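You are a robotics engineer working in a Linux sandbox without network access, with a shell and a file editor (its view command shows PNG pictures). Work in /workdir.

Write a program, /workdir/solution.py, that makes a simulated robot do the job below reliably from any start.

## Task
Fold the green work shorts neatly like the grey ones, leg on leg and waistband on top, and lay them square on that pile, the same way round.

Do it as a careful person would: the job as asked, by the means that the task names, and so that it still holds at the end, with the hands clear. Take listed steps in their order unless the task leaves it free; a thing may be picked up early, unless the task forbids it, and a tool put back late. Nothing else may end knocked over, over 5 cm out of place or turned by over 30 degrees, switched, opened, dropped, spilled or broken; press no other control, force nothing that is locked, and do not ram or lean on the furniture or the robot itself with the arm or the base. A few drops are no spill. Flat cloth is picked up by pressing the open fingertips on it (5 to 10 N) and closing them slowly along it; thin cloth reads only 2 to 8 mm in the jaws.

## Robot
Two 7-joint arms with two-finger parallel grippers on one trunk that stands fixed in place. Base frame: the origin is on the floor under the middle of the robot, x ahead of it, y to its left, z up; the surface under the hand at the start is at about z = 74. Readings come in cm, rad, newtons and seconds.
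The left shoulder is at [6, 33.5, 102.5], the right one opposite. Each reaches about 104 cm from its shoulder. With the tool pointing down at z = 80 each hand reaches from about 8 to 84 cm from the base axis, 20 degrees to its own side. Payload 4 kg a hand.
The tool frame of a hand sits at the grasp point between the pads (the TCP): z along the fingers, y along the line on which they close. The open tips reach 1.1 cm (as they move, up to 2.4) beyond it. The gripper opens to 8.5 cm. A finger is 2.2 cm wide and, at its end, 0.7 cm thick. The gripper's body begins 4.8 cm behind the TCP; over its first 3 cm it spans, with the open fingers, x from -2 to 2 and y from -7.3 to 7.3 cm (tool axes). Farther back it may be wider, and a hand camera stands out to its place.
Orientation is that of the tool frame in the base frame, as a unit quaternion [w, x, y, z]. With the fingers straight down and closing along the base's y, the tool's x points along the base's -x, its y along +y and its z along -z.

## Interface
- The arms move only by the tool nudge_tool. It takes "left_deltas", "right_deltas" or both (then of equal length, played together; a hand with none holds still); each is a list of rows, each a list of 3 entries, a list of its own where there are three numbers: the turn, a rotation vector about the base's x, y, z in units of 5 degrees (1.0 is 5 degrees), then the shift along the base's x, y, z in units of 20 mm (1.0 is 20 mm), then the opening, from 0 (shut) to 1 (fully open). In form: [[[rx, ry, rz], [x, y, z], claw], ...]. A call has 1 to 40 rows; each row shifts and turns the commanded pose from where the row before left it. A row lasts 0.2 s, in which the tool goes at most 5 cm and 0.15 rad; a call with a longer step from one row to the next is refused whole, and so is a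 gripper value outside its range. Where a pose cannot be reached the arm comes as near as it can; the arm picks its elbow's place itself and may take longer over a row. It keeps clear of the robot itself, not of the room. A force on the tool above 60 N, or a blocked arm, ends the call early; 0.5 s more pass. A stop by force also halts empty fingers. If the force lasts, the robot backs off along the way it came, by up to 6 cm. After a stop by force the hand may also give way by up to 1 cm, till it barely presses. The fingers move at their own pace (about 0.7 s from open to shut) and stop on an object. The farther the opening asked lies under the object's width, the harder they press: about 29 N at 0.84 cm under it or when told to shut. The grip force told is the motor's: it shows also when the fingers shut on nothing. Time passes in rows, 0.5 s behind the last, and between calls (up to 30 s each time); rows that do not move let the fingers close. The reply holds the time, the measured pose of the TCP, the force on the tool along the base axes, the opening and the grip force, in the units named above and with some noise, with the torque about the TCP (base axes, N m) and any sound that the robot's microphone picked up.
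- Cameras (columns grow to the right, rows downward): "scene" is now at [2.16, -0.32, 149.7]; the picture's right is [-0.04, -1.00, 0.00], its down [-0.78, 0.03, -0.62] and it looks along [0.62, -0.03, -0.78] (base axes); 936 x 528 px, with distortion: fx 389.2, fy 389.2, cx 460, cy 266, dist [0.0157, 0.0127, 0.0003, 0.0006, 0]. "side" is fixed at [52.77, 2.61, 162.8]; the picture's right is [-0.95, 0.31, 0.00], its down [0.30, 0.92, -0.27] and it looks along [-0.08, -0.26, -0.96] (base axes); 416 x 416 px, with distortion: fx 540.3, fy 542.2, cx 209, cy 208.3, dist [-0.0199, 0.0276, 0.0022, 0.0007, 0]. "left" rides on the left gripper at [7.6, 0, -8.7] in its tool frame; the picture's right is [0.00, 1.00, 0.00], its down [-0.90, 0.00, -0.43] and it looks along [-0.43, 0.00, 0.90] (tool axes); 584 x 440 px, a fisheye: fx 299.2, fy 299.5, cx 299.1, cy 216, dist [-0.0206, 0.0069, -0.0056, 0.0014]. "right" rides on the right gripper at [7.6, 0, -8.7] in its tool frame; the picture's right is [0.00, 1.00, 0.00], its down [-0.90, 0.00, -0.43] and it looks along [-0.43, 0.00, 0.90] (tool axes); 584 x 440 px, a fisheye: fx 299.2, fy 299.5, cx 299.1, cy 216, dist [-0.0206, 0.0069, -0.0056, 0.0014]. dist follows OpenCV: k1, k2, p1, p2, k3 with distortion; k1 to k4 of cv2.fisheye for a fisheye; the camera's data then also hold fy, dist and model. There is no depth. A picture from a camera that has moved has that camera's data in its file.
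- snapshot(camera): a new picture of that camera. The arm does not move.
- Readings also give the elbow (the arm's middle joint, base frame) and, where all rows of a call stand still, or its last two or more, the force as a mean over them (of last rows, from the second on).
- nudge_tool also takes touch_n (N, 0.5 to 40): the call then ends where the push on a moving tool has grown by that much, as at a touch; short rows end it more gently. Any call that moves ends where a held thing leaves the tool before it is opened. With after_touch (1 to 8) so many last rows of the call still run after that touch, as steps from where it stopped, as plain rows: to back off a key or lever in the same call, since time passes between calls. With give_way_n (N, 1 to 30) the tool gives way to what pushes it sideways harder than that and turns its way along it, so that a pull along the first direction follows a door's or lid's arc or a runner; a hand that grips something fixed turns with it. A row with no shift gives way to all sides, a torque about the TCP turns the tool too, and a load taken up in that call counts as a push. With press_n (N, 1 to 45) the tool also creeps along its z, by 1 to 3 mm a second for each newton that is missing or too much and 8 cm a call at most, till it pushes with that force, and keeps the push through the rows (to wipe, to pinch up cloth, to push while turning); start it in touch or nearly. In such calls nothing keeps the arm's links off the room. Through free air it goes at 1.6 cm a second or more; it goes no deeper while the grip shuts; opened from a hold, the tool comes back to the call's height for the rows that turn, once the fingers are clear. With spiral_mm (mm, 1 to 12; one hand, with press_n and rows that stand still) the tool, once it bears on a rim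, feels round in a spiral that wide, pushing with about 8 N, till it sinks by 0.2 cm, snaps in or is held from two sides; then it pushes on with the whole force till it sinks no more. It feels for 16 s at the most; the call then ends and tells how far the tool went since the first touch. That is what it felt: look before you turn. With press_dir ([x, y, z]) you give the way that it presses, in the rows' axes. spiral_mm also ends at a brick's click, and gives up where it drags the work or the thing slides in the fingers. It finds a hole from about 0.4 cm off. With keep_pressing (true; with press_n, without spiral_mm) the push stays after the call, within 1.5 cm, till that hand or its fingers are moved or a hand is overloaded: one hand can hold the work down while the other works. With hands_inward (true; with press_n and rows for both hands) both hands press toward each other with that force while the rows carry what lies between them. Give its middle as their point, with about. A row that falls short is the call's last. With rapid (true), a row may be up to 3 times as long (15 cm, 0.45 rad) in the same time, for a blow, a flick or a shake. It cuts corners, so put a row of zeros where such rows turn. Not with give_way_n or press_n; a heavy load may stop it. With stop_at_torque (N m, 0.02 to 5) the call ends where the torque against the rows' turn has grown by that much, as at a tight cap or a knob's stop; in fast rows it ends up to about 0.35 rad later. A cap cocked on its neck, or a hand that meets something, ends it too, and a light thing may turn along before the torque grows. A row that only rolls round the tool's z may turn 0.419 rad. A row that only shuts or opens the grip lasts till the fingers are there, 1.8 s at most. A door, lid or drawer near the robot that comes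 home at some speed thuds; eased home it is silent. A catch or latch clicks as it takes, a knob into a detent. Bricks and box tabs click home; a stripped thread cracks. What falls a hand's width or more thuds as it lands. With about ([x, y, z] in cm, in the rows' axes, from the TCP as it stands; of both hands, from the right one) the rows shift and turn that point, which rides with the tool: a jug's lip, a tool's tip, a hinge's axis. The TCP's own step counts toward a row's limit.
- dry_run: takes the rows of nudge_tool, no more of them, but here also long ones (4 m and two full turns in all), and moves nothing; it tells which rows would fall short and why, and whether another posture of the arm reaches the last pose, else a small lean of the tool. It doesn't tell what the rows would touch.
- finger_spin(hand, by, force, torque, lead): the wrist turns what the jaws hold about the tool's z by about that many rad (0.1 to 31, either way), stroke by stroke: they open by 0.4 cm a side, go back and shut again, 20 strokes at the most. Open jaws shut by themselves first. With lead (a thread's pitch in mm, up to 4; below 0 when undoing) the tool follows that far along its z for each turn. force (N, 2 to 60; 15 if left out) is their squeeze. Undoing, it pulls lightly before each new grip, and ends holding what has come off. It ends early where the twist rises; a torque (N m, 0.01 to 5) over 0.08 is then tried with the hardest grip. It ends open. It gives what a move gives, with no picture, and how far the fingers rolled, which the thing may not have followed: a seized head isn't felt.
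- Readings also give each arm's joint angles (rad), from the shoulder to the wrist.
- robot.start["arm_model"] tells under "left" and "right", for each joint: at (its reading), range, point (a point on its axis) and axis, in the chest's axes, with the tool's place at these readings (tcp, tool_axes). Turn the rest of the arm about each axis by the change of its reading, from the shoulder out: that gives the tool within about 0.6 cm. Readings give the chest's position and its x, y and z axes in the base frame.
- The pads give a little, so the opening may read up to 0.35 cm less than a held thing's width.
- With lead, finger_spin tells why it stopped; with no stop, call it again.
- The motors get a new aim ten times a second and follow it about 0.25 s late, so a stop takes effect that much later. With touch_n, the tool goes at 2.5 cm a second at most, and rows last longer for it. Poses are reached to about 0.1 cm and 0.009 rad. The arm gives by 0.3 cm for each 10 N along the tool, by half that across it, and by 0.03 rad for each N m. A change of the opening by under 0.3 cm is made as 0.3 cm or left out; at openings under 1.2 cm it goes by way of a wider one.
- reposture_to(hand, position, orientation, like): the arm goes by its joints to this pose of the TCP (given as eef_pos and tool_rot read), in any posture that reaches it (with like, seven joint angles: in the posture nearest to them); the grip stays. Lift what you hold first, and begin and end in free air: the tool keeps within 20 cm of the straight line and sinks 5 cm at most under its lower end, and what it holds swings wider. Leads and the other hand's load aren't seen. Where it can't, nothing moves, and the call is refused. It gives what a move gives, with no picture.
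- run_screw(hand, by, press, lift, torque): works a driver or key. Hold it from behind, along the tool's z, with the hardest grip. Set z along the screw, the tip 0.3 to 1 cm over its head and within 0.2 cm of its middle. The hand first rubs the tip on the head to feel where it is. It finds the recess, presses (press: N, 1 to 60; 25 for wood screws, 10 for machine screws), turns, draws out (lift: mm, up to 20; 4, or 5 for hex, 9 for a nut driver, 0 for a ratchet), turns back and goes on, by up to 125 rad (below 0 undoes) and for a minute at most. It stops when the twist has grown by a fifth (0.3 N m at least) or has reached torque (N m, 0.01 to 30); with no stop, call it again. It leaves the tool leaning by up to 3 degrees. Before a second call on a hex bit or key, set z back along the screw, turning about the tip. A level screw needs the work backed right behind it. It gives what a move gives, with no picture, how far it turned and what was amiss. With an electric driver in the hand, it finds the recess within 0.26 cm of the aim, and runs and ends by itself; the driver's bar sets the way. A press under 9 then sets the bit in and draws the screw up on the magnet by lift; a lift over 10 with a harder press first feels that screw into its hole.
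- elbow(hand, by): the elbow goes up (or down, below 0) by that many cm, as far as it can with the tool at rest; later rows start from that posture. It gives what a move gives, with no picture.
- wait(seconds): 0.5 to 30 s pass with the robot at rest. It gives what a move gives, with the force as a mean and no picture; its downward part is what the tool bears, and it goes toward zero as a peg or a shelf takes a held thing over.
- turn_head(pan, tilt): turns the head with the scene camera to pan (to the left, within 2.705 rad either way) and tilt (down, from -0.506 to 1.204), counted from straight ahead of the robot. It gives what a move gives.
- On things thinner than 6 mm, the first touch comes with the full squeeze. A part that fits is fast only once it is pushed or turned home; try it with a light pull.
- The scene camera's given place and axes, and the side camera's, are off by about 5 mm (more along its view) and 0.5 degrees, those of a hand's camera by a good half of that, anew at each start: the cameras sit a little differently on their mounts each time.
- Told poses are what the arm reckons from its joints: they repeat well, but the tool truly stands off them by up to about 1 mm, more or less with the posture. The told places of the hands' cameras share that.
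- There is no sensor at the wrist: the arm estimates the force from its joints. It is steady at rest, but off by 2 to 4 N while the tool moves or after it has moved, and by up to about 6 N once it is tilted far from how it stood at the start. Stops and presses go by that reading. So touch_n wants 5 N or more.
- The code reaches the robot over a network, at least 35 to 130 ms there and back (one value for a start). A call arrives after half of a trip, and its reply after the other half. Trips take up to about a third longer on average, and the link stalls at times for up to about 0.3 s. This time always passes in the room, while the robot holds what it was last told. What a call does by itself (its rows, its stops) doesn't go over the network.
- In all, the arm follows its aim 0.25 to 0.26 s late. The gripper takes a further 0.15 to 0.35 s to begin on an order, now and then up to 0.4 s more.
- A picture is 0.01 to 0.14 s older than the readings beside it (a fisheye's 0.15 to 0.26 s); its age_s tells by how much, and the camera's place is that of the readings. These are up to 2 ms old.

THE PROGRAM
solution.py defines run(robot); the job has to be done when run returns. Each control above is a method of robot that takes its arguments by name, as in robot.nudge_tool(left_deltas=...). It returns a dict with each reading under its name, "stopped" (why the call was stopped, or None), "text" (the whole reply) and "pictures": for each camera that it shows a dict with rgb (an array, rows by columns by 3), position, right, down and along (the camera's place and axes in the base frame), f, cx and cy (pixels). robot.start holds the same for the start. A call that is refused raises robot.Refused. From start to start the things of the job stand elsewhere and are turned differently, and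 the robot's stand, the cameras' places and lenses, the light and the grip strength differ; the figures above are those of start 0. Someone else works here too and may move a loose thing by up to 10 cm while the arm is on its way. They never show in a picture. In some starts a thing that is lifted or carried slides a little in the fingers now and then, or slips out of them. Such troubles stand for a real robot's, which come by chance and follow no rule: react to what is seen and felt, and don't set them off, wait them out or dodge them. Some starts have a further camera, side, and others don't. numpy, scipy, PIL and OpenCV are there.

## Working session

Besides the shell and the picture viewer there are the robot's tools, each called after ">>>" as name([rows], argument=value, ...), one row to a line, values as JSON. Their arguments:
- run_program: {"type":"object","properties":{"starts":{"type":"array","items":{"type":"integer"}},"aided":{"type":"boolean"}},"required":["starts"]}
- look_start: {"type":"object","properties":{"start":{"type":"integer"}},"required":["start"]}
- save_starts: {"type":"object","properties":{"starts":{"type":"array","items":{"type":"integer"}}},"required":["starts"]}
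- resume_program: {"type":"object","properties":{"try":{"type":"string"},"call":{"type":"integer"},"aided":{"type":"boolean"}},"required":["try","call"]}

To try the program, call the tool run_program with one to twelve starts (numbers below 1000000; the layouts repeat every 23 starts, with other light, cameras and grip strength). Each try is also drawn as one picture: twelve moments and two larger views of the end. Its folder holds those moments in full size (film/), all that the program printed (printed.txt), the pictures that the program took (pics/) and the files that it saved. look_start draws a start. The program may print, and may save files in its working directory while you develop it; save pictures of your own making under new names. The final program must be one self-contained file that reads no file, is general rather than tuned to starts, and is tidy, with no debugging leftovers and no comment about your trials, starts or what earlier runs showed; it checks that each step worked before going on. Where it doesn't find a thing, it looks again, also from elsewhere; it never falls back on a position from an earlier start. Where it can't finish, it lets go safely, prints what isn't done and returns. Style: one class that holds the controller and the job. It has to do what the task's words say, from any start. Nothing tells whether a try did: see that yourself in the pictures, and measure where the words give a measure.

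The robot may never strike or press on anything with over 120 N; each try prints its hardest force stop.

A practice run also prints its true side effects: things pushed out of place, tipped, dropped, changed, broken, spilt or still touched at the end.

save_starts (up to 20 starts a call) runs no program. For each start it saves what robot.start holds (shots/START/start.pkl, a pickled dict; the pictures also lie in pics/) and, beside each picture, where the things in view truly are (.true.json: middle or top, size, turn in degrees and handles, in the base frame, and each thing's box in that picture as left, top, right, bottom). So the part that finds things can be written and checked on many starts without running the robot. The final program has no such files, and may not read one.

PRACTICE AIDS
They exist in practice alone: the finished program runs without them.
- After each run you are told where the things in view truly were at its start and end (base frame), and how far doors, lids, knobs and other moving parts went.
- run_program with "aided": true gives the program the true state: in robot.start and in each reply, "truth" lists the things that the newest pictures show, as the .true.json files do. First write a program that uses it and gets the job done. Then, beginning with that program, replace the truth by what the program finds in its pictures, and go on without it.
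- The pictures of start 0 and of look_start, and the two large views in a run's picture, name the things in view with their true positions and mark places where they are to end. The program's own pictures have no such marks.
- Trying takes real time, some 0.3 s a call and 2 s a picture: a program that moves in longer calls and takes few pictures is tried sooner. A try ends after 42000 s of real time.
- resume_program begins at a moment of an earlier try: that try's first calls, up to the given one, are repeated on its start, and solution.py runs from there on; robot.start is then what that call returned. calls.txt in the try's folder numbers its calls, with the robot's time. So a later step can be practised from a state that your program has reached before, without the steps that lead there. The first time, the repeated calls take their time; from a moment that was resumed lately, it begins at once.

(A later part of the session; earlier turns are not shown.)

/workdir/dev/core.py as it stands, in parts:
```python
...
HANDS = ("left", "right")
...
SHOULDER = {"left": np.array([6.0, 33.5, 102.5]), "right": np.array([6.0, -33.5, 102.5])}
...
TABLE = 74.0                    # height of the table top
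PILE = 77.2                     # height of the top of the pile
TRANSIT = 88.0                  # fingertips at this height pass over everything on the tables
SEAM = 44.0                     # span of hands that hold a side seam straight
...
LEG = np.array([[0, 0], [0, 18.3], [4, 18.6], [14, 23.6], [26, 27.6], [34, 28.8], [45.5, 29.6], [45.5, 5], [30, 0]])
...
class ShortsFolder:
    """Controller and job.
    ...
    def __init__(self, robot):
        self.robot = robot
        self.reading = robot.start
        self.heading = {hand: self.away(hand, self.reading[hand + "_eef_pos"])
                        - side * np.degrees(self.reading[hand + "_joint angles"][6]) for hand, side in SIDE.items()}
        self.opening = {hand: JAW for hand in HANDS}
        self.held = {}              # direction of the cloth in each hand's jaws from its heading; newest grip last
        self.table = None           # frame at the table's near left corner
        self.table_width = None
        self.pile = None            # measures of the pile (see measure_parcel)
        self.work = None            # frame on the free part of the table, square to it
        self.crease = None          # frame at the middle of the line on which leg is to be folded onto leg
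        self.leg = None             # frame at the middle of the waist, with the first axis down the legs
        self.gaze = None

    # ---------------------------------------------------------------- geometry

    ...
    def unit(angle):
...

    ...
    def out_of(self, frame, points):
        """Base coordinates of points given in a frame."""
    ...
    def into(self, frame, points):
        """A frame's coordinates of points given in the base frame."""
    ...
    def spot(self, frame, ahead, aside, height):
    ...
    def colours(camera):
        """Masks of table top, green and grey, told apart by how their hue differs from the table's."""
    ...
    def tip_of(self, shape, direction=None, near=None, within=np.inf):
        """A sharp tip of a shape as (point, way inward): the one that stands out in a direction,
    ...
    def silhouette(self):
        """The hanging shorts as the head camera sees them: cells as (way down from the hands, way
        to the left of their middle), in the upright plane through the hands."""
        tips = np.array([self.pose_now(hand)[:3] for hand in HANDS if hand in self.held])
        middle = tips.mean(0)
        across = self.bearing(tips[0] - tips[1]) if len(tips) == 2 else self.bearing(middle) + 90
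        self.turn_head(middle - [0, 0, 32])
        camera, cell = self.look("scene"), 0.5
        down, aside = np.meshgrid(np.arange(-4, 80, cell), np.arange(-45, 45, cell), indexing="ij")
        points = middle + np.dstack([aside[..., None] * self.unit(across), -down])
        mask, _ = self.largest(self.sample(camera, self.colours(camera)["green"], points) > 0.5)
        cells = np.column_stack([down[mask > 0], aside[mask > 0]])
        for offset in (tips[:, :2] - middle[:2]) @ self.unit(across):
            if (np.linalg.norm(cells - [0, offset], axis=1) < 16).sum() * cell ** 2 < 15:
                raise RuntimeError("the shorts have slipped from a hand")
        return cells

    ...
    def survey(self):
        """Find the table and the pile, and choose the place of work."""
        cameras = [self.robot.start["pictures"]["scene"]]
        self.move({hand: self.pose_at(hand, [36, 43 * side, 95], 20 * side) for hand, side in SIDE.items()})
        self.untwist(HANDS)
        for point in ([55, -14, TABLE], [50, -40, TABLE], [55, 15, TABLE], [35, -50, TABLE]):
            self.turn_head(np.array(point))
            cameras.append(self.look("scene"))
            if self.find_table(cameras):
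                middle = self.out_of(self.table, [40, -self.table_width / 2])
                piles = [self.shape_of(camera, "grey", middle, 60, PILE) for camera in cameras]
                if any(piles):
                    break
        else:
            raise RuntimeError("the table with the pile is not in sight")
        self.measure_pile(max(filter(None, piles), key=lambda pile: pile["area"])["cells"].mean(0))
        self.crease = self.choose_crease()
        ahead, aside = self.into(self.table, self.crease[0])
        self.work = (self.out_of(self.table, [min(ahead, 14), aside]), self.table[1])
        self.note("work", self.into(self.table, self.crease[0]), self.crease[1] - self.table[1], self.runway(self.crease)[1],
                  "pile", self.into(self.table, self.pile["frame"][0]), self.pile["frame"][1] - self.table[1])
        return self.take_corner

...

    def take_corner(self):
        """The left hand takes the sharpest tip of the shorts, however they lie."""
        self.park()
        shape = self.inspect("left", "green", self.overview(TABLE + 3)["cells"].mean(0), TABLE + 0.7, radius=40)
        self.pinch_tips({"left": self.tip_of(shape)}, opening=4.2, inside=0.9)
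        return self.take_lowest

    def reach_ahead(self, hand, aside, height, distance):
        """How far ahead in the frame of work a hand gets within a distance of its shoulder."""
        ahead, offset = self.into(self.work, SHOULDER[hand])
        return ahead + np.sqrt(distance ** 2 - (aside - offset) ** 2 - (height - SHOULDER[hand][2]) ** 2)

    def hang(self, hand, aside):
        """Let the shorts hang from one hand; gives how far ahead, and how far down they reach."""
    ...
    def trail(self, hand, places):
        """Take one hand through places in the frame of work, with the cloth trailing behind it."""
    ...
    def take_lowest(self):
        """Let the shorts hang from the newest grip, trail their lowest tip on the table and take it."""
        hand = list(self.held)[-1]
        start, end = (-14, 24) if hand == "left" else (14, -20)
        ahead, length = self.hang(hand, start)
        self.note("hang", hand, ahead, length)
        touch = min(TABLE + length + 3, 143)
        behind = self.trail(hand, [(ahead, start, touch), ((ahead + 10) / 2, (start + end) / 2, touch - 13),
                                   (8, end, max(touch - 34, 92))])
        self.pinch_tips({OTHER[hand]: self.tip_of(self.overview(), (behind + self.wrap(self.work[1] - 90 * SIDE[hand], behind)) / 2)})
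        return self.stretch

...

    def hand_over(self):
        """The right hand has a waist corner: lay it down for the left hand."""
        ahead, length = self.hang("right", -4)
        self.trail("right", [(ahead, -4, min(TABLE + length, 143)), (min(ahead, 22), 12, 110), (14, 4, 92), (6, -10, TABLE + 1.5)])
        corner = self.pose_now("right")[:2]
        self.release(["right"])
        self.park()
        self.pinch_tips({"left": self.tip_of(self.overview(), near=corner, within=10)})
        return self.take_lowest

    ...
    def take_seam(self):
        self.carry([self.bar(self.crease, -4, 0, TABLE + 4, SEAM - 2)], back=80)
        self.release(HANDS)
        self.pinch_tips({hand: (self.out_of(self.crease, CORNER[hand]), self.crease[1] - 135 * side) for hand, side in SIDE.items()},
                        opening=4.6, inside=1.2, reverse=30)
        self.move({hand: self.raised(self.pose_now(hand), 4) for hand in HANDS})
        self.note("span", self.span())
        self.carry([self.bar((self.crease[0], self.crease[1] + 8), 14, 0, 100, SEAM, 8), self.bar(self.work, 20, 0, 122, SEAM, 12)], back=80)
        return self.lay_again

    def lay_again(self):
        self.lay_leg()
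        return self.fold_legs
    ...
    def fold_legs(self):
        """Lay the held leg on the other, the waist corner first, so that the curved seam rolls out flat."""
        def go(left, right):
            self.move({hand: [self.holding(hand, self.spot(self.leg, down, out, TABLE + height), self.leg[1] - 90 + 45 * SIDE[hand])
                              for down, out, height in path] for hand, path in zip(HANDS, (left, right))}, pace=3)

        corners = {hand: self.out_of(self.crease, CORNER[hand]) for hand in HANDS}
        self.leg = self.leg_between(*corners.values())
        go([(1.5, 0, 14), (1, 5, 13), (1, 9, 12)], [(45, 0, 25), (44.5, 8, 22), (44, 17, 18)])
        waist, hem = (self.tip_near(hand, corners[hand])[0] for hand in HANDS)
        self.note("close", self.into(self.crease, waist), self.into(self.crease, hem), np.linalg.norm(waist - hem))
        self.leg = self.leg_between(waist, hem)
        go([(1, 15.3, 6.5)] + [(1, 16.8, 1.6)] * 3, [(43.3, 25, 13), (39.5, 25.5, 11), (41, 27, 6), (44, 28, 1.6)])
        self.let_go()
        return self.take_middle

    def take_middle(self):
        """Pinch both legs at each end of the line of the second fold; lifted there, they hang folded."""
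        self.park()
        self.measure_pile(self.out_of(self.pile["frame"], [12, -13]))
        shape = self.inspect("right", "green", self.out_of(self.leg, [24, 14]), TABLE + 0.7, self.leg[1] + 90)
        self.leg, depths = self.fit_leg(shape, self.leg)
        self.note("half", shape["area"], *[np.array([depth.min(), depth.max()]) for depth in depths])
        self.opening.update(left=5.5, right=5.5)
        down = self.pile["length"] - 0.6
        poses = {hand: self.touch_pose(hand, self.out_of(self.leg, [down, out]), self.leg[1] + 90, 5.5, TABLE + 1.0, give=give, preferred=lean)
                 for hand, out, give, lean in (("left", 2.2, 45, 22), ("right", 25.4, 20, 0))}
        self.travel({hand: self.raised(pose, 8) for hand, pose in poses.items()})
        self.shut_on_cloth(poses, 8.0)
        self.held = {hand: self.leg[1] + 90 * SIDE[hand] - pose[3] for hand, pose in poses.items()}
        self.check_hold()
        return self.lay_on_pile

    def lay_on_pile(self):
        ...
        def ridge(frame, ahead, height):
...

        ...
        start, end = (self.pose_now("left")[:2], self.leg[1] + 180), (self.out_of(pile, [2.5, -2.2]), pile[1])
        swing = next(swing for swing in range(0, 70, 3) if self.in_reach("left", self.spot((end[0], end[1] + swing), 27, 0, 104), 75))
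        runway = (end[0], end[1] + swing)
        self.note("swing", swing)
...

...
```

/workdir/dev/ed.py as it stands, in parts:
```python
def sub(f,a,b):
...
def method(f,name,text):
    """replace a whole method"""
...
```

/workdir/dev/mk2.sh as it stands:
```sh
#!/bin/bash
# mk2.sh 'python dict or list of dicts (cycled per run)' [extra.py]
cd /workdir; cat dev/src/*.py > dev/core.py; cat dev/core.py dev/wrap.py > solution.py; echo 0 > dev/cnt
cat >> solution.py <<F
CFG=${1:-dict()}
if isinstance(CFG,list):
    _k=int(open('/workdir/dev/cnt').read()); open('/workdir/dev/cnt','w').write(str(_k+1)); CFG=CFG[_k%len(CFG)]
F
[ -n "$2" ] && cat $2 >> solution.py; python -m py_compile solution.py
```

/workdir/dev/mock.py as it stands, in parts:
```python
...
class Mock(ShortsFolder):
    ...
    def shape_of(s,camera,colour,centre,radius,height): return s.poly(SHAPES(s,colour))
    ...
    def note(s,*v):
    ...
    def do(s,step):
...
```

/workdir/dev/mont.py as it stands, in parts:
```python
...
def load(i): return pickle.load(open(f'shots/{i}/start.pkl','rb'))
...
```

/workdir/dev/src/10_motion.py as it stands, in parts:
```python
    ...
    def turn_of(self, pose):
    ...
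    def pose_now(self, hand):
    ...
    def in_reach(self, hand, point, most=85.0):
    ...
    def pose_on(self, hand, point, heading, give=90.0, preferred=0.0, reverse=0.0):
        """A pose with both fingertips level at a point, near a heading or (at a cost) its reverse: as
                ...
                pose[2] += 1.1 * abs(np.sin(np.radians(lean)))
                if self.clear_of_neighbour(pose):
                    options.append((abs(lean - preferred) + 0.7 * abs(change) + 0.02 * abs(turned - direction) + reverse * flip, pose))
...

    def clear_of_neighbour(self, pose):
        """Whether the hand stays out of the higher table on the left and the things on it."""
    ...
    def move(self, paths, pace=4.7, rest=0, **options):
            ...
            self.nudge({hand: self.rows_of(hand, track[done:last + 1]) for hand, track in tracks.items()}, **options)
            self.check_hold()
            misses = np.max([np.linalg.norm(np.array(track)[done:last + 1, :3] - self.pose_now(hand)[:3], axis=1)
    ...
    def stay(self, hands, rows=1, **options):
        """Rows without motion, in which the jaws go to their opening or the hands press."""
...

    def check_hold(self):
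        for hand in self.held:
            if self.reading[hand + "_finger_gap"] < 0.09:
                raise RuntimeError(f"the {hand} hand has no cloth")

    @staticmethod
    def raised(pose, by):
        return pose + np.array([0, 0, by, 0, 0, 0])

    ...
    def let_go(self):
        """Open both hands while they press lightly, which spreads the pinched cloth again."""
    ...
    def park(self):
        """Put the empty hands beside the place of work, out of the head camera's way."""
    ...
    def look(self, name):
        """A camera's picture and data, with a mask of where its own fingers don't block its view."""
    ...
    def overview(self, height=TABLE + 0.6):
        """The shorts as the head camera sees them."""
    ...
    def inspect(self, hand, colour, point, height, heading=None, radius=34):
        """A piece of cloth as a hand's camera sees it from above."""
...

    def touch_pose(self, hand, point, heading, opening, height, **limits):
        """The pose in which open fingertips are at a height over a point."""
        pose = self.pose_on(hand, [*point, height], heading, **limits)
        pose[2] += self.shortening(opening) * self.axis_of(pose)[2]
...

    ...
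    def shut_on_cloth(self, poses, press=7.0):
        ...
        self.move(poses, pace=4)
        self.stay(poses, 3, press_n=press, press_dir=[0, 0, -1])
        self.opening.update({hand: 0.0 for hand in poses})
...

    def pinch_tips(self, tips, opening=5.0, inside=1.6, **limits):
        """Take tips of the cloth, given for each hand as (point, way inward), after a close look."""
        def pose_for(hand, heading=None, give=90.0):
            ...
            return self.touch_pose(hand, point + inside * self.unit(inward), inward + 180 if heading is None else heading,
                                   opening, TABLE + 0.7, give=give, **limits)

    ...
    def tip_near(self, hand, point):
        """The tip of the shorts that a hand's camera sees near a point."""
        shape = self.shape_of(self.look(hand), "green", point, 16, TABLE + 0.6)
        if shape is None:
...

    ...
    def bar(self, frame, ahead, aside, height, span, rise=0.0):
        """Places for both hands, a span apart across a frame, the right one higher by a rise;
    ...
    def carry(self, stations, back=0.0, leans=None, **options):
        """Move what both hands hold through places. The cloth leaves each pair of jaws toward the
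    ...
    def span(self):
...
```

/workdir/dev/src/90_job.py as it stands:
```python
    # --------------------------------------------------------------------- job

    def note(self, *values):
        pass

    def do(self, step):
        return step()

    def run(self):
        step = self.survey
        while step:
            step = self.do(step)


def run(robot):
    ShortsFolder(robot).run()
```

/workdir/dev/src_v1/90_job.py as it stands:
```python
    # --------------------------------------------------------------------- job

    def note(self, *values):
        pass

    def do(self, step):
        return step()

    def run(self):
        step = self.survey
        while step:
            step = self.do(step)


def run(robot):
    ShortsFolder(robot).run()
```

View /workdir/out/a.png

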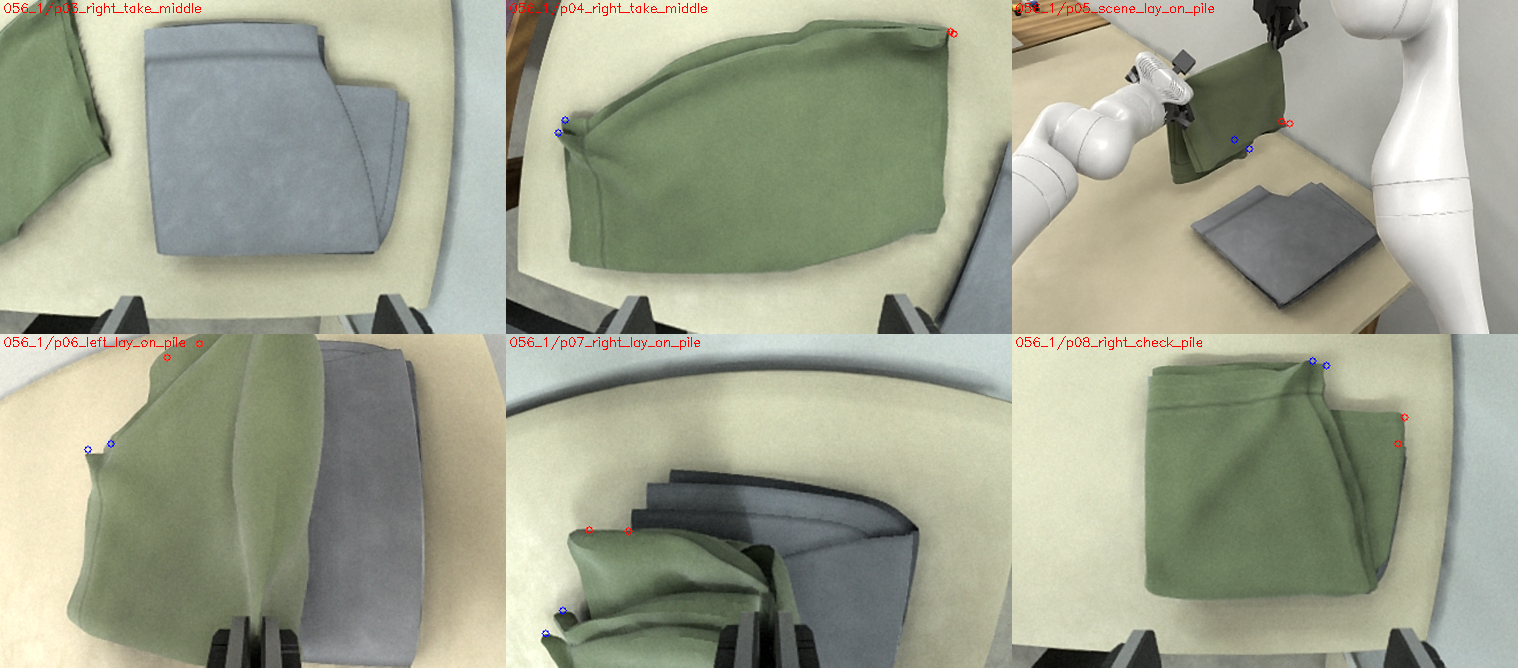

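```bash
cd /workdir && python - <<'E'
import sys; sys.path.insert(0,'dev')
from ed import *
method('m','let_go','')
method('m','release','''
    def release(self, hands):
        self.opening.update({hand: 5.0 for hand in hands})
        for hand in hands:
            self.held.pop(hand, None)
        self.stay(hands)
''')
sub('m','self.clear_of_neighbour(pose):','self.clear_of_room(pose):')
method('m','clear_of_neighbour','''
    def clear_of_room(self, pose):
        """Whether the hand stays off the wall on the right and off the higher, crowded table on the left."""
        body = [[x, y, z] for x, half, depths in ((2, 7.3, (-7, -10)), (-2, 7.3, (-7, -10)), (10, 4.5, (-10, -13)),
                                                 (-4.5, 4.5, (-12, -20)), (0, 5, (0,)))
                for y in (-half, half) for z in depths]
        points = pose[:3] + self.turn_of(pose).apply(body)
        aside = self.into(self.table, points)[:, 1]
        return bool(((aside < 0) | (points[:, 2] > TRANSIT - 1)).all() and aside.min() > -self.table_width)
''')
sub('m','''    def touch_pose(self, hand, point, heading, opening, height, **limits):
        """The pose in which open fingertips are at a height over a point."""
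        pose = self.pose_on(hand, [*point, height], heading, **limits)''','''    def ground(self, point):
        """Height of what the fingers would land on at a point."""
        ahead, aside = self.into(self.pile["frame"], point)
        return PILE if -3 < ahead < self.pile["length"] + 3 and -3 < -aside < self.pile["width"] + 3 else TABLE

    def touch_pose(self, hand, point, heading, opening, height, **limits):
        """The pose in which open fingertips are at a height over the ground at a point."""
        pose = self.pose_on(hand, [*point, self.ground(point) + height], heading, **limits)''')
sub('m','opening, TABLE + 0.7, give=give','opening, 0.7, give=give')
sub('f','5.5, TABLE + 1.0, give','5.5, 1.0, give')
sub('m','''        self.stay(poses, 3, press_n=press''','''        self.stay(poses, 3 if max(pose[2] for pose in poses.values()) < PILE else 12, press_n=press''')
sub('m','self.shape_of(self.look(hand), "green", point, 16, TABLE + 0.6)','self.shape_of(self.look(hand), "green", point, 16, self.ground(point) + 0.6)')
method('m','check_hold','''
    def check_hold(self):
        empty = [hand for hand in self.held if self.reading[hand + "_finger_gap"] < 0.09]
        for hand in empty:
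            del self.held[hand]
        if empty:
            raise RuntimeError(f"the {empty[0]} hand has no cloth")
''')
sub('s','''        tips = np.array([self.pose_now(hand)[:3] for hand in HANDS if hand in self.held])''','''        hands = [hand for hand in HANDS if hand in self.held]
        tips = np.array([self.pose_now(hand)[:3] for hand in hands])''')
sub('s','''        for offset in (tips[:, :2] - middle[:2]) @ self.unit(across):''','''        for hand, offset in zip(hands, (tips[:, :2] - middle[:2]) @ self.unit(across)):''')
sub('s','''                raise RuntimeError("the shorts have slipped from a hand")''','''                del self.held[hand]
                raise RuntimeError(f"the shorts don't hang from the {hand} hand")''')
method('p','take_corner','''
    def take_corner(self):
        """Take the sharpest tip of the shorts, however they lie; with the left hand unless they are on the pile's side."""
        self.park()
        middle = self.overview(TABLE + 3)["cells"].mean(0)
        hand = "left" if self.into(self.pile["frame"], middle)[1] > 0 and self.in_reach("left", [*middle, TABLE], 35) else "right"
        shape = self.inspect(hand, "green", middle, self.ground(middle) + 0.7, radius=40)
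        self.pinch_tips({hand: self.tip_of(shape)}, opening=4.2, inside=0.9)
        return self.take_lowest
''')
sub('p','np.sqrt(distance ** 2 - (aside - offset) ** 2 - (height - SHOULDER[hand][2]) ** 2)','np.sqrt(max(0, distance ** 2 - (aside - offset) ** 2 - (height - SHOULDER[hand][2]) ** 2))')
sub('p','''        hand = list(self.held)[-1]
        start, end''','''        self.changes += 1
        if self.changes % 6 == 0:
            return self.put_down
        hand = list(self.held)[-1]
        start, end''')
sub('p','''    def hand_over(self):''','''    def put_down(self):
        """Let the shorts sink onto the free table in a heap, for a fresh start."""
        hand = list(self.held)[-1]
        ahead, _ = self.hang(hand, 0)
        self.trail(hand, [(ahead, 0, 135), (min(ahead, 18), 0, 105), (12, 0, TABLE + 5)])
        self.release([hand])
        return self.take_corner

    def hand_over(self):''')
sub('h','''        self.gaze = None
''','''        self.gaze = None
        self.changes = 0            # changes of grip so far in the search for a side seam
''')
sub('f','''        self.let_go()
''','''        self.release(HANDS)
''')
sub('f','''        self.note("span", self.span())
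        self.carry([self.bar((self.crease[0], self.crease[1] + 8), 14, 0, 100, SEAM, 8), self.bar(self.work, 20, 0, 122, SEAM, 12)], back=80)
        return self.lay_again

    def lay_again(self):
''','''        self.note("span", self.span())
        return self.lay_again if abs(self.span() - SEAM - 1) < 3 else self.stretch

    def lay_again(self):
        self.carry([self.bar((self.crease[0], self.crease[1] + 8), 14, 0, 100, SEAM, 8), self.bar(self.work, 20, 0, 122, SEAM, 12)], back=80)
''')
sub('f','''        swing = next(swing for swing in range(0, 70, 3) if self.in_reach("left", self.spot((end[0], end[1] + swing), 27, 0, 104), 75))''','''        swing = next((swing for swing in range(0, 70, 3) if self.in_reach("left", self.spot((end[0], end[1] + swing), 27, 0, 104), 75)), 70)''')
method('j','run','''
    def recover(self):
        """Go on from whatever the hands still hold."""
        if self.crease is None:
            return self.survey
        empty = [hand for hand in HANDS if hand not in self.held]
        if empty:
            self.release(empty)
        return self.take_lowest if self.held else self.take_corner

    def run(self):
        step, setbacks = self.survey, 0
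        while step and setbacks < 12 and self.changes < 30:
            try:
                step = self.do(step)
            except RuntimeError as trouble:
                print(f"Setback: {trouble}.")
                step, setbacks = self.recover, setbacks + 1
        if step:
            print("Not done: the green shorts don't lie neatly folded on the pile.")
        for last in ([self.put_down] if self.held else []) + [lambda: self.release(HANDS), self.park]:
            try:
                last()
            except RuntimeError as trouble:
                print(f"While letting go: {trouble}.")

''')
E
tail -8 dev/src/90_job.py; bash dev/mk2.sh "dict(fails=3,until=420)"; cat > dev/mock_shapes.py <<'E'
SHOW=('work','swing')
def SHAPES(s,colour):
    n=s.step_name; W=lambda P:s.out_of(s.work,np.array(P,float))
    PK=np.array([[0,0],[26.4,0],[26.4,-18.5],[20,-20],[20,-29.6],[0,-27.6]])
    if colour=='grey' or n in('check_pile','lay_on_pile'): return s.out_of((s.out_of(s.table,[10.7,-60]),s.table[1]+1),PK)
    if n=='take_corner': return s.out_of(s.table,np.array([[15,-22],[15,-40],[33,-42],[33,-30],[40,-25],[33,-22.]]))
    if n=='take_lowest': a=s.ahead; return W([[8,24],[a+2,20],[a+2,-10],[a,-18],[a-10,-8]])
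    if n=='take_apex': e=s.into(s.work,s.pose_now('left'))[0]; return W([[e,23],[e+39,10],[e,-35]])
    return s.out_of((s.out_of(s.crease,[-3,22.75]),s.crease[1]-87),LEG)
E
python dev/mock.py
```

```text
            try:
                last()
            except RuntimeError as trouble:
                print(f"While letting go: {trouble}.")


def run(robot):
    ShortsFolder(robot).run()
0 t=136 check_pile [12, -34, 6, 53] [0] take_lowest.r.far=73 take_middle.r.far=73
1 t=136 check_pile [15, -35, 12, 54] [0] take_corner.l.far=73
2 t=138 check_pile [20, -36, 20, 52] [3] turn_over.r.steep=87 lay_again.r.steep=88
3 t=136 check_pile [12, -34, 6, 56] [0] take_corner.l.far=73 take_lowest.r.far=73
4 t=136 check_pile [23, -34, 6, 58] [0] take_lowest.r.far=74 stretch.l.steep=87
5 t=135 check_pile [7, -32, 0, 51] [0] stretch.l.steep=94
6 t=135 check_pile [9, -33, 2, 51] [0] turn_over.r.steep=86 lay_again.r.steep=86
7 t=136 check_pile [12, -34, 6, 56] [0] take_corner.l.far=73 take_lowest.r.far=73
8 t=138 check_pile [13, -34, 20, 43] [36]
9 t=137 check_pile [13, -34, 6, 58] [0]
10 t=138 check_pile [11, -34, 6, 52] [9] take_middle.r.far=73
11 t=136 check_pile [21, -34, 6, 57] [0]
12 t=136 check_pile [11, -33, 4, 56] [0] take_corner.l.far=73 take_lowest.r.far=73 take_middle.r.far=73
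13 t=135 check_pile [19, -34, 6, 57] [0] take_middle.r.far=73
14 t=137 check_pile [22, -35, 14, 54] [0] take_apex.r.far=73 turn_over.r.steep=89 lay_again.r.steep=89
15 t=134 check_pile [14, -34, 6, 55] [0]
16 t=136 check_pile [23, -33, 2, 59] [0] take_corner.l.steep=85 take_lowest.l.steep=87 stretch.l.steep=90 turn_over.l.steep=86 turn_over.r.steep=87 lay_again.r.steep=88 lay_again.l.steep=86
17 t=133 check_pile [13, -34, 6, 53] [0] turn_over.r.steep=85 lay_again.r.steep=85
18 t=135 check_pile [10, -33, 0, 54] [0] survey.r.steep=84 take_lowest.l.steep=84 stretch.l.steep=96 turn_over.l.steep=85 lay_again.l.steep=85 take_middle.l.steep=85
19 t=136 check_pile [14, -36, 20, 46] [18] take_middle.l.far=73
20 t=136 check_pile [15, -36, 20, 49] [12] take_seam.r.far=73
21 t=135 check_pile [14, -35, 18, 47] [12] turn_over.r.steep=84 lay_again.r.steep=85
22 t=137 check_pile [15, -35, 18, 49] [18] survey.r.steep=103
```

>>> run_program(starts=[8,5,22,16], aided=true)

```text
start 8: the program ran to its end; ended at 156 s after 88 calls; force stops 0; side effects: ws shorts on the floor; picture: runs/057_start8/film.png
truly, at the start (base frame, cm): green shorts middle [58.7, -36.0, 77.3], its own corners (two of the hem, then the upper outer ends) [[54.4, -33.7, 74.1], [51.7, -45.2, 74.1], [61.8, -49.5, 74.4], [68.3, -35.9, 74.3]], the middle of its top edge [58.6, -43.9, 74.1], 19% lying open; notched end middle [51.7, 8.8, 82.5], turned -99.0 degrees; plain end middle [52.5, 13.5, 82.5], turned -99.0 degrees; sample box middle [70.0, 6.2, 82.6], turned -99.0 degrees
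truly, at the end (base frame, cm): green shorts middle [29.1, -43.5, 1.9], its own corners (two of the hem, then the upper outer ends) [[37.4, -66.9, 1.0], [34.6, -31.9, 2.5], [26.8, -19.7, 0.8], [30.7, -47.4, 0.1]], the middle of its top edge [35.7, -32.2, 0.2], 33% lying open; folded grey shorts middle [43.5, -81.0, 76.4], turned -98.0 degrees; folded grey shorts middle [41.4, -82.2, 74.8], turned -101.0 degrees; notched end middle [51.7, 8.8, 82.5], turned -99.0 degrees; plain end middle [52.5, 13.5, 82.5], turned -99.0 degrees
Setback: a move fell 2 cm short (None).
Setback: the cloth is not where it was.
Setback: the shorts are not in sight.

start 5: the program ran to its end; ended at 32 s after 14 calls; force stops 1, the hardest at 60 N; side effects: none; picture: runs/057_start5/film.png
truly, at the start (base frame, cm): green shorts middle [62.2, 38.5, 77.3], its own corners (two of the hem, then the upper outer ends) [[57.3, 37.9, 74.1], [61.6, 27.0, 74.1], [72.4, 29.2, 74.4], [70.0, 44.1, 74.3]], the middle of its top edge [66.6, 31.9, 74.1], 18% lying open; notched end middle [35.9, 70.8, 82.5], turned -57.0 degrees; plain end middle [33.3, 74.8, 82.5], turned -57.0 degrees; sample box middle [51.3, 81.1, 82.6], turned -57.0 degrees; plywood back middle [24.8, 90.9, 81.1], turned -57.0 degrees
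truly, at the end (base frame, cm): green shorts middle [62.2, 38.5, 77.3], its own corners (two of the hem, then the upper outer ends) [[57.3, 37.9, 74.1], [61.6, 27.0, 74.1], [72.4, 29.2, 74.4], [70.0, 44.1, 74.3]], the middle of its top edge [66.6, 31.9, 74.1], 18% lying open; notched end middle [35.9, 70.8, 82.5], turned -57.0 degrees; plain end middle [33.3, 74.8, 82.5], turned -57.0 degrees; folded grey shorts middle [89.6, -1.6, 76.4], turned -56.0 degrees; folded grey shorts middle [88.9, -3.9, 74.8], turned -59.0 degrees; sample box middle [51.3, 81.1, 82.6], turned -57.0 degrees
Setback: a move fell 10 cm short (stopped in row 14 (right hand): the force on the tool passed its limit at 60 N (the readings are from after the stop); the commanded pose is now the measured one).
Setback: a move fell 10 cm short (stopped in row 14 (right hand): the arm was blocked; the commanded pose is now the measured one).
Setback: a move fell 10 cm short (stopped in row 14 (right hand): the arm was blocked (hand on something outside); the commanded pose is now the measured one).

start 22: the program crashed; ended at 7 s after 3 calls; force stops 0; side effects: none; picture: runs/057_start22/film.png
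truly, at the start (base frame, cm): green shorts middle [54.2, -21.9, 77.3], its own corners (two of the hem, then the upper outer ends) [[50.0, -19.4, 74.1], [46.7, -30.7, 74.1], [56.6, -35.5, 74.4], [63.9, -22.2, 74.3]], the middle of its top edge [53.8, -29.8, 74.1], 19% lying open; notched end middle [46.3, 18.1, 82.5], turned -93.0 degrees; sample box middle [64.8, 17.6, 82.6], turned -93.0 degrees; plain end middle [46.5, 22.9, 82.5], turned -93.0 degrees
truly, at the end (base frame, cm): green shorts middle [54.2, -21.9, 77.3], its own corners (two of the hem, then the upper outer ends) [[50.0, -19.4, 74.1], [46.7, -30.7, 74.1], [56.6, -35.5, 74.4], [63.9, -22.2, 74.3]], the middle of its top edge [53.8, -29.8, 74.1], 19% lying open; plywood back middle [48.9, 40.9, 81.1], turned -93.0 degrees; plain end middle [46.5, 22.9, 82.5], turned -93.0 degrees; notched end middle [46.3, 18.1, 82.5], turned -93.0 degrees; four-switch carton middle [65.6, 49.9, 81.5], turned 51.0 degrees; folded grey shorts middle [48.1, -72.0, 76.4], turned -92.0 degrees; folded grey shorts middle [46.2, -73.4, 74.8], turned -94.0 degrees; three-socket carton middle [72.5, 43.6, 82.9], turned -131.0 degrees; sample box middle [64.8, 17.6, 82.6], turned -93.0 degrees
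Traceback (most recent call last):
  File "solution.py", line 936, in run
    d.run()
    ~~~~~^^
  File "solution.py", line 876, in run
    step = self.do(step)
  File "solution.py", line 924, in do
    try: return step()
                ~~~~^^
  File "solution.py", line 592, in survey
    piles = [self.shape_of(camera, "grey", middle, 60, PILE) for camera in cameras]
             ~~~~~~~~~~~~~^^^^^^^^^^^^^^^^^^^^^^^^^^^^^^^^^^
  File "solution.py", line 469, in shape_of
    hidden = np.uint8(self.top_view(camera, camera["clear"], corner, 2 * radius, height)[0] < 0.5)
                                            ~~~~~~^^^^^^^^^
KeyError: 'clear'

start 16: the program crashed; ended at 8 s after 3 calls; force stops 0; side effects: none; picture: runs/057_start16/film.png
truly, at the start (base frame, cm): green shorts middle [46.4, 11.0, 77.3], its own corners (two of the hem, then the upper outer ends) [[41.6, 10.5, 74.1], [45.6, -0.6, 74.1], [56.4, 1.3, 74.4], [54.5, 16.3, 74.3]], the middle of its top edge [50.7, 4.3, 74.1], 19% lying open; sample box middle [55.3, 51.8, 82.6], turned -90.0 degrees; notched end middle [36.8, 51.4, 82.5], turned -90.0 degrees; plain end middle [36.8, 56.2, 82.5], turned -90.0 degrees; folded grey shorts middle [42.9, -38.6, 76.4], turned -89.0 degrees; folded grey shorts middle [41.0, -40.1, 74.8], turned -91.0 degrees
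truly, at the end (base frame, cm): green shorts middle [46.4, 11.0, 77.3], its own corners (two of the hem, then the upper outer ends) [[41.6, 10.5, 74.1], [45.6, -0.6, 74.1], [56.4, 1.3, 74.4], [54.5, 16.3, 74.3]], the middle of its top edge [50.7, 4.3, 74.1], 19% lying open; notched end middle [36.8, 51.4, 82.5], turned -90.0 degrees; plain end middle [36.8, 56.2, 82.5], turned -90.0 degrees; folded grey shorts middle [42.9, -38.6, 76.4], turned -89.0 degrees; folded grey shorts middle [41.0, -40.1, 74.8], turned -91.0 degrees; sample box middle [55.3, 51.8, 82.6], turned -90.0 degrees; plywood back middle [38.3, 74.3, 81.1], turned -90.0 degrees
Traceback (most recent call last):
  File "solution.py", line 936, in run
    d.run()
    ~~~~~^^
  File "solution.py", line 876, in run
    step = self.do(step)
  File "solution.py", line 924, in do
    try: return step()
                ~~~~^^
  File "solution.py", line 592, in survey
    piles = [self.shape_of(camera, "grey", middle, 60, PILE) for camera in cameras]
             ~~~~~~~~~~~~~^^^^^^^^^^^^^^^^^^^^^^^^^^^^^^^^^^
  File "solution.py", line 469, in shape_of
    hidden = np.uint8(self.top_view(camera, camera["clear"], corner, 2 * radius, height)[0] < 0.5)
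                                            ~~~~~~^^^^^^^^^
KeyError: 'clear'
```

```bash
cd /workdir; bash dev/lg.sh 057
```

```text
#### runs/057_start16
survey 0 t=0:
     File "solution.py", line 936, in run
     File "solution.py", line 876, in run
     File "solution.py", line 924, in do
     File "solution.py", line 592, in survey
     File "solution.py", line 469, in shape_of
   KeyError: 'clear'
#### runs/057_start22
survey 0 t=0:
     File "solution.py", line 936, in run
     File "solution.py", line 876, in run
     File "solution.py", line 924, in do
     File "solution.py", line 592, in survey
     File "solution.py", line 469, in shape_of
   KeyError: 'clear'
#### runs/057_start5
survey 0 t=0: <4 stopped in row 14 (right hand): the force on the tool passed its limit at 60 N (the readings are from after the stop); the command>
   !! FAIL a move fell 10 cm short (stopped in row 14 (right hand): the force on the tool passed its limit at 60 N (the readings are from after the stop); the commanded pose is now the measured one)
recover 4 t=11:
survey 4 t=11: <7 stopped in row 14 (right hand): the arm was blocked; the commanded pose is now the measured one>
   !! FAIL a move fell 10 cm short (stopped in row 14 (right hand): the arm was blocked; the commanded pose is now the measured one)
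recover 7 t=19:
survey 7 t=19: <10 stopped in row 14 (right hand): the arm was blocked (hand on something outside); the commanded pose is now the measured one>
   !! FAIL a move fell 10 cm short (stopped in row 14 (right hand): the arm was blocked (hand on something outside); the commanded pose is now the measured one)
recover 10 t=25:
survey 10 t=25: <13 stopped in row 14 (right hand): the arm was blocked (hand on something outside); the commanded pose is now the measured one>
   !! FAIL a move fell 10 cm short (stopped in row 14 (right hand): the arm was blocked (hand on something outside); the commanded pose is now the measured one)
   END
#### runs/057_start8
survey 0 t=0: <4 ELBOW -13> <6 ELBOW -13> | work [23.0,-31.8] 0.0 50.0 pile [32.7,-59.7] -8.7
take_corner 9 t=14: | tip [69.9,-35.6] [70.1,-35.6] 168.6 g=0.76
take_lowest 20 t=31: | hang left 24.9 46.5 <27 right hand out of reach, approached as far as the arm can: row 15 (row 15: the arm would meet the other arm; short by 3.1 cm and 0> <28 right hand out of reach, approached as far as the arm can: row 2 (row 2: the arm would meet the other arm; short by 1.5 cm and 0.0> <29 right hand out of reach, approached as far as the arm can: row 1 (row 1: the arm would meet the other arm; short by 0.9 cm and 0.0>
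   !! FAIL a move fell 2 cm short (None)
recover 29 t=55:
take_lowest 30 t=56: | hang left 24.9 62.0 | tip [39.6,-56.9] [38.0,-56.1] 126.7 g=0.36
stretch 43 t=84: | drape 42.9 9.5 54.0 32.5 1735.8 | drape 56.1 10.5 47.0 24.0 1711.5
take_apex 49 t=93: | tip [54.6,-28.3] [56.6,-20.5] -149.7 | tip [56.6,-20.5] [56.2,-20.5] -146.9 g=0.32
stretch 61 t=114: | drape 42.7 -2.0 50.5 20.0 1304.8
turn_over 65 t=121: | drape 44.0 -2.5 59.5 61.5 1735.8
take_seam 68 t=132:
   !! FAIL the cloth is not where it was
recover 72 t=139:
take_corner 73 t=140:
   !! FAIL the shorts are not in sight
recover 80 t=149:
take_corner 81 t=151:
   !! FAIL the shorts are not in sight
   END
```

```bash
cd /workdir && head -12 runs/057_start5/log.txt | cut -c1-220; head -14 runs/057_start8/log.txt | cut -c1-200;  head -5 runs/057_start22/log.txt | cut -c1-200; cat dev/t_survey.py; sed -n 3,16p dev/src_v1/30_spread.py; python - <<'E'
import pickle,numpy as np
T=pickle.load(open('dev/tables.pkl','rb'))
for n in range(23): print(n,np.round(T[n][0][0]),T[n][0][1],round(T[n][1]),end=' | ')
n,st=pickle.load(open('runs/057_start8/ck9.pkl','rb')); print(st['table'],st['table_width'],st['pile'])
n,st=pickle.load(open('runs/057_start5/ck4.pkl','rb')); print(st['table'],st['table_width'],st['pile'])
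import cv2
ims=[]
for s in (8,5):
    ims.append(np.hstack([pickle.load(open(f'shots/{s}/start.pkl','rb'))['pictures']['scene']['rgb'],pickle.load(open(f'runs/057_start{s}/p01_scene_survey.pkl','rb'))['rgb']]))
cv2.imwrite('out/a.png',cv2.resize(np.vstack(ims)[:,:,::-1],None,fx=.75,fy=.75,interpolation=cv2.INTER_AREA))
E
```

```text
== survey at call 0 t=0
  1 t=6/6  l [36.4, 43.0, 97.3] F[0, 0, 1] g8.53 r [36.3, -43.2, 97.4] F[0, -2, 3] g8.53  
  2 t=8/8   
  3 snap p01 scene [[57.3, 37.9, 74.1], [61.6, 27.0, 74.1], [72.4, 29.2, 74.4], [70.0, 44.1, 74.3]] 86.1
  4 t=11/14  r [79.8, -31.1, 98.0] F[-2, 2, 1] g8.53 stopped in row 14 (right hand): the force on the tool passed its limit at 60 N (the readings are from after the stop); the commanded pose is now the m 
!! FAIL a move fell 10 cm short (stopped in row 14 (right hand): the force on the tool passed its limit at 60 N (the readings are from after the stop); the commanded pose is now the measured one)
== recover at call 4 t=11
== survey at call 4 t=11
  5 t=15/18  l [36.3, 43.2, 97.4] F[0, -1, 0] g8.53 r [36.4, -43.1, 97.2] F[0, -1, 2] g8.53  
  6 snap p02 scene [[57.3, 37.9, 74.1], [61.6, 27.0, 74.1], [72.4, 29.2, 74.4], [70.0, 44.1, 74.3]] 86.1
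  7 t=19/25  r [80.5, -30.6, 97.6] F[0, 1, 1] g8.53 stopped in row 14 (right hand): the arm was blocked; the commanded pose is now the measured one 
!! FAIL a move fell 10 cm short (stopped in row 14 (right hand): the arm was blocked; the commanded pose is now the measured one)
== survey at call 0 t=0
  1 t=6/6  l [36.2, 43.1, 97.3] F[1, 0, 0] g8.52 r [36.2, -43.0, 97.4] F[0, 0, 2] g8.52  
  2 t=7/8   
  3 snap p01 scene [[54.4, -33.7, 74.1], [51.7, -45.2, 74.1], [61.8, -49.5, 74.4], [68.3, -35.9, 74.3]] 86.1
  4 t=9/11   ELBOW -13
  5 snap p02 scene [[54.4, -33.7, 74.1], [51.7, -45.2, 74.1], [61.8, -49.5, 74.4], [68.3, -35.9, 74.3]] 86.1
  6 t=11/14   ELBOW -13
  7 snap p03 scene [[54.4, -33.7, 74.1], [51.7, -45.2, 74.1], [61.8, -49.5, 74.4], [68.3, -35.9, 74.3]] 86.1
  8 t=14/18  r [39.8, -75.5, 105.2] F[1, -1, -1] g8.52  
  9 snap p04 right [[54.4, -33.7, 74.1], [51.7, -45.2, 74.1], [61.8, -49.5, 74.4], [68.3, -35.9, 74.3]] 86.1
   # work [23.0, -31.8] 0.0 50.0 pile [32.7, -59.7] -8.7
== take_corner at call 9 t=14
  10 t=18/25  l [16.2, 6.1, 102.3] F[-1, -2, 1] g8.52 r [16.0, -79.3, 102.4] F[1, 0, -1] g8.52  
  11 t=20/27   
== survey at call 0 t=0
  1 t=6/8  l [36.3, 43.2, 97.4] F[1, 0, 0] g8.53 r [36.4, -43.1, 97.4] F[2, 0, 2] g8.53  
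  2 t=7/10   
  3 snap p01 scene [[50.0, -19.4, 74.1], [46.7, -30.7, 74.1], [56.6, -35.5, 74.4], [63.9, -22.2, 74.3]] 86.1
Traceback (most recent call last):
import pickle,glob,sys
src=''.join(open(f'/workdir/dev/src/{f}').read() for f in ('00_head.py','20_sight.py')); exec(src)
class R: start={}
for d in sorted(glob.glob('/workdir/runs/03[12]_start*'),key=lambda d:int(d.split('start')[1])):
    s=ShortsFolder(R); p=pickle.load(open(glob.glob(d+'/p01*')[0],'rb')); ok=s.find_table(p)
    c=s.out_of(s.table,[40,-s.table_width/2])
    g=s.shape_of(p,'green',c,60,TABLE+3); sh=s.shape_of(p,'grey',c,60,PILE); m=s.measure_parcel(sh)
    o=f"{d.split('start')[1]:>2} {ok} yaw {s.table[1]:.0f} w {s.table_width:.1f} heap {s.into(s.table,g['cells'].mean(0)).round(0)} {g['area']:.0f} pile {s.into(s.table,m['frame'][0]).round(1)} {m['frame'][1]-s.table[1]:.1f} L{m['length']:.1f} W{m['width']:.1f} sk{m['skew']:.1f}"
    f=glob.glob(d+'/p03*')
    if f:
        T=max([t for t in pickle.load(open(d+'/truth.pkl','rb')) if 'grey' in t['name']],key=lambda t:t['centre'][2]); F=(np.array(T['centre'][:2]),T['yaw']+90)
        h=s.measure_parcel(s.shape_of(pickle.load(open(f[0],'rb')),'grey',F[0],22,PILE),m['frame'][1])
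        o+=f" | scene {s.into(F,m['frame'][0]).round(1)} hand {s.into(F,h['frame'][0]).round(1)} {h['frame'][1]-F[1]:.1f} L{h['length']:.1f} W{h['width']:.1f} sk{h['skew']:.1f}"
    h=s.shape_of(pickle.load(open(glob.glob(d+'/p02*')[0],'rb')),'green',g['cells'].mean(0),22,TABLE+.7)
    W=np.array(p['truth']['own_corners'][3][:2]); o+=f" tips {[round(float(np.linalg.norm(t-W))) for t,_ in s.sharp_tips(h)[:3]]}"
    print(o)
    def survey(self):
        """Find the table and the pile, and choose the place of work."""
        cameras = [self.robot.start["pictures"]["scene"]]
        self.move({hand: self.pose_at(hand, [34, 43 * side, 95], 20 * side) for hand, side in SIDE.items()})
        for point in ([55, -14, TABLE], [50, -40, TABLE], [55, 15, TABLE]):
            self.turn_head(np.array(point))
            cameras.append(self.look("scene"))
            if self.find_table(cameras):
                break
        else:
            raise RuntimeError("the table is not in sight")
        self.work = self.choose_work(self.out_of(self.table, [10, 38 - self.table_width]))
        return self.take_corner

0 [31. 23.] 6.0 99 | 1 [26. 17.] 0.0 98 | 2 [21.  8.] -3.0 98 | 3 [30. 27.] 3.0 97 | 4 [19. 35.] 9.0 98 | 5 [28. 46.] 33.0 98 | 6 [44. 34.] -12.0 97 | 7 [28. 24.] 10.0 99 | 8 [32. -3.] -9.0 99 | 9 [25. 23.] 13.0 98 | 10 [28. 11.] 12.0 98 | 11 [18. 22.] 7.0 98 | 12 [30. 26.] 9.0 99 | 13 [23. 31.] 5.0 97 | 14 [20. 16.] -1.0 98 | 15 [32. 32.] -3.0 99 | 16 [19. 36.] 0.0 97 | 17 [35. 30.] -9.0 99 | 18 [22. 35.] 35.0 99 | 19 [32.  6.] -13.0 98 | 20 [33. 12.] -6.0 99 | 21 [35. 11.] -14.0 98 | 22 [27.  5.] -3.0 97 | (array([-2.7554553e-16, -4.5000000e+00]), np.float64(0.0)) 125.5 {'frame': (array([ 32.67718613, -64.17142251]), np.float64(-8.701515197753906)), 'length': 26.744654171062486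, 'width': 29.712669911368994, 'skew': np.float64(-1.1541290283203125)}
(array([48.5, 78.5]), np.float64(0.0)) 145.5 None
```

View /workdir/out/a.png

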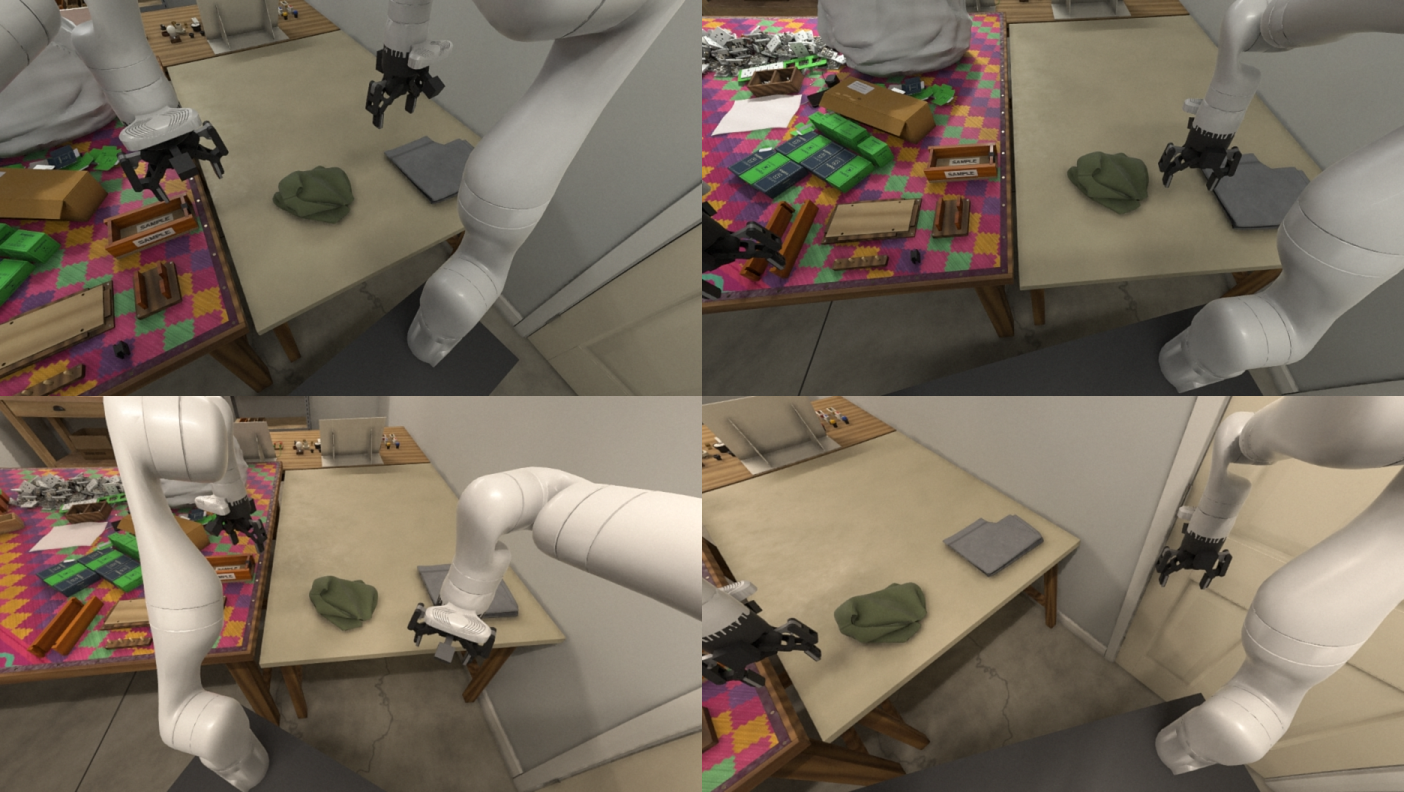

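```bash
cd /workdir && ls shots | wc -l; ls runs/*/p01_scene*.pkl | wc -l; cat > dev/t_tab.py <<'E'
import pickle,glob,sys,re; sys.path.insert(0,'/workdir/dev')
from core import *
s=ShortsFolder.__new__(ShortsFolder); ims=[]
for f in ['shots/8/start.pkl','runs/057_start8/p01_scene_survey.pkl','runs/057_start8/p02_scene_survey.pkl','runs/057_start8/p03_scene_survey.pkl','shots/5/start.pkl','runs/057_start5/p01_scene_survey.pkl']:
    p=pickle.load(open(f,'rb')); p=p['pictures']['scene'] if 'pictures' in p else p
    m=s.colours(p); im=p['rgb'][:,:,::-1]//2; im[m['table']]+=np.uint8([0,0,120]); im[m['green']]+=np.uint8([0,120,0]); im[m['grey']]+=np.uint8([120,0,0]); ims.append(im[::2,::2])
cv2.imwrite('out/a.png',np.vstack([np.hstack(ims[:3]),np.hstack(ims[3:])]))
E
python dev/t_tab.py
```

```text
34
80
```

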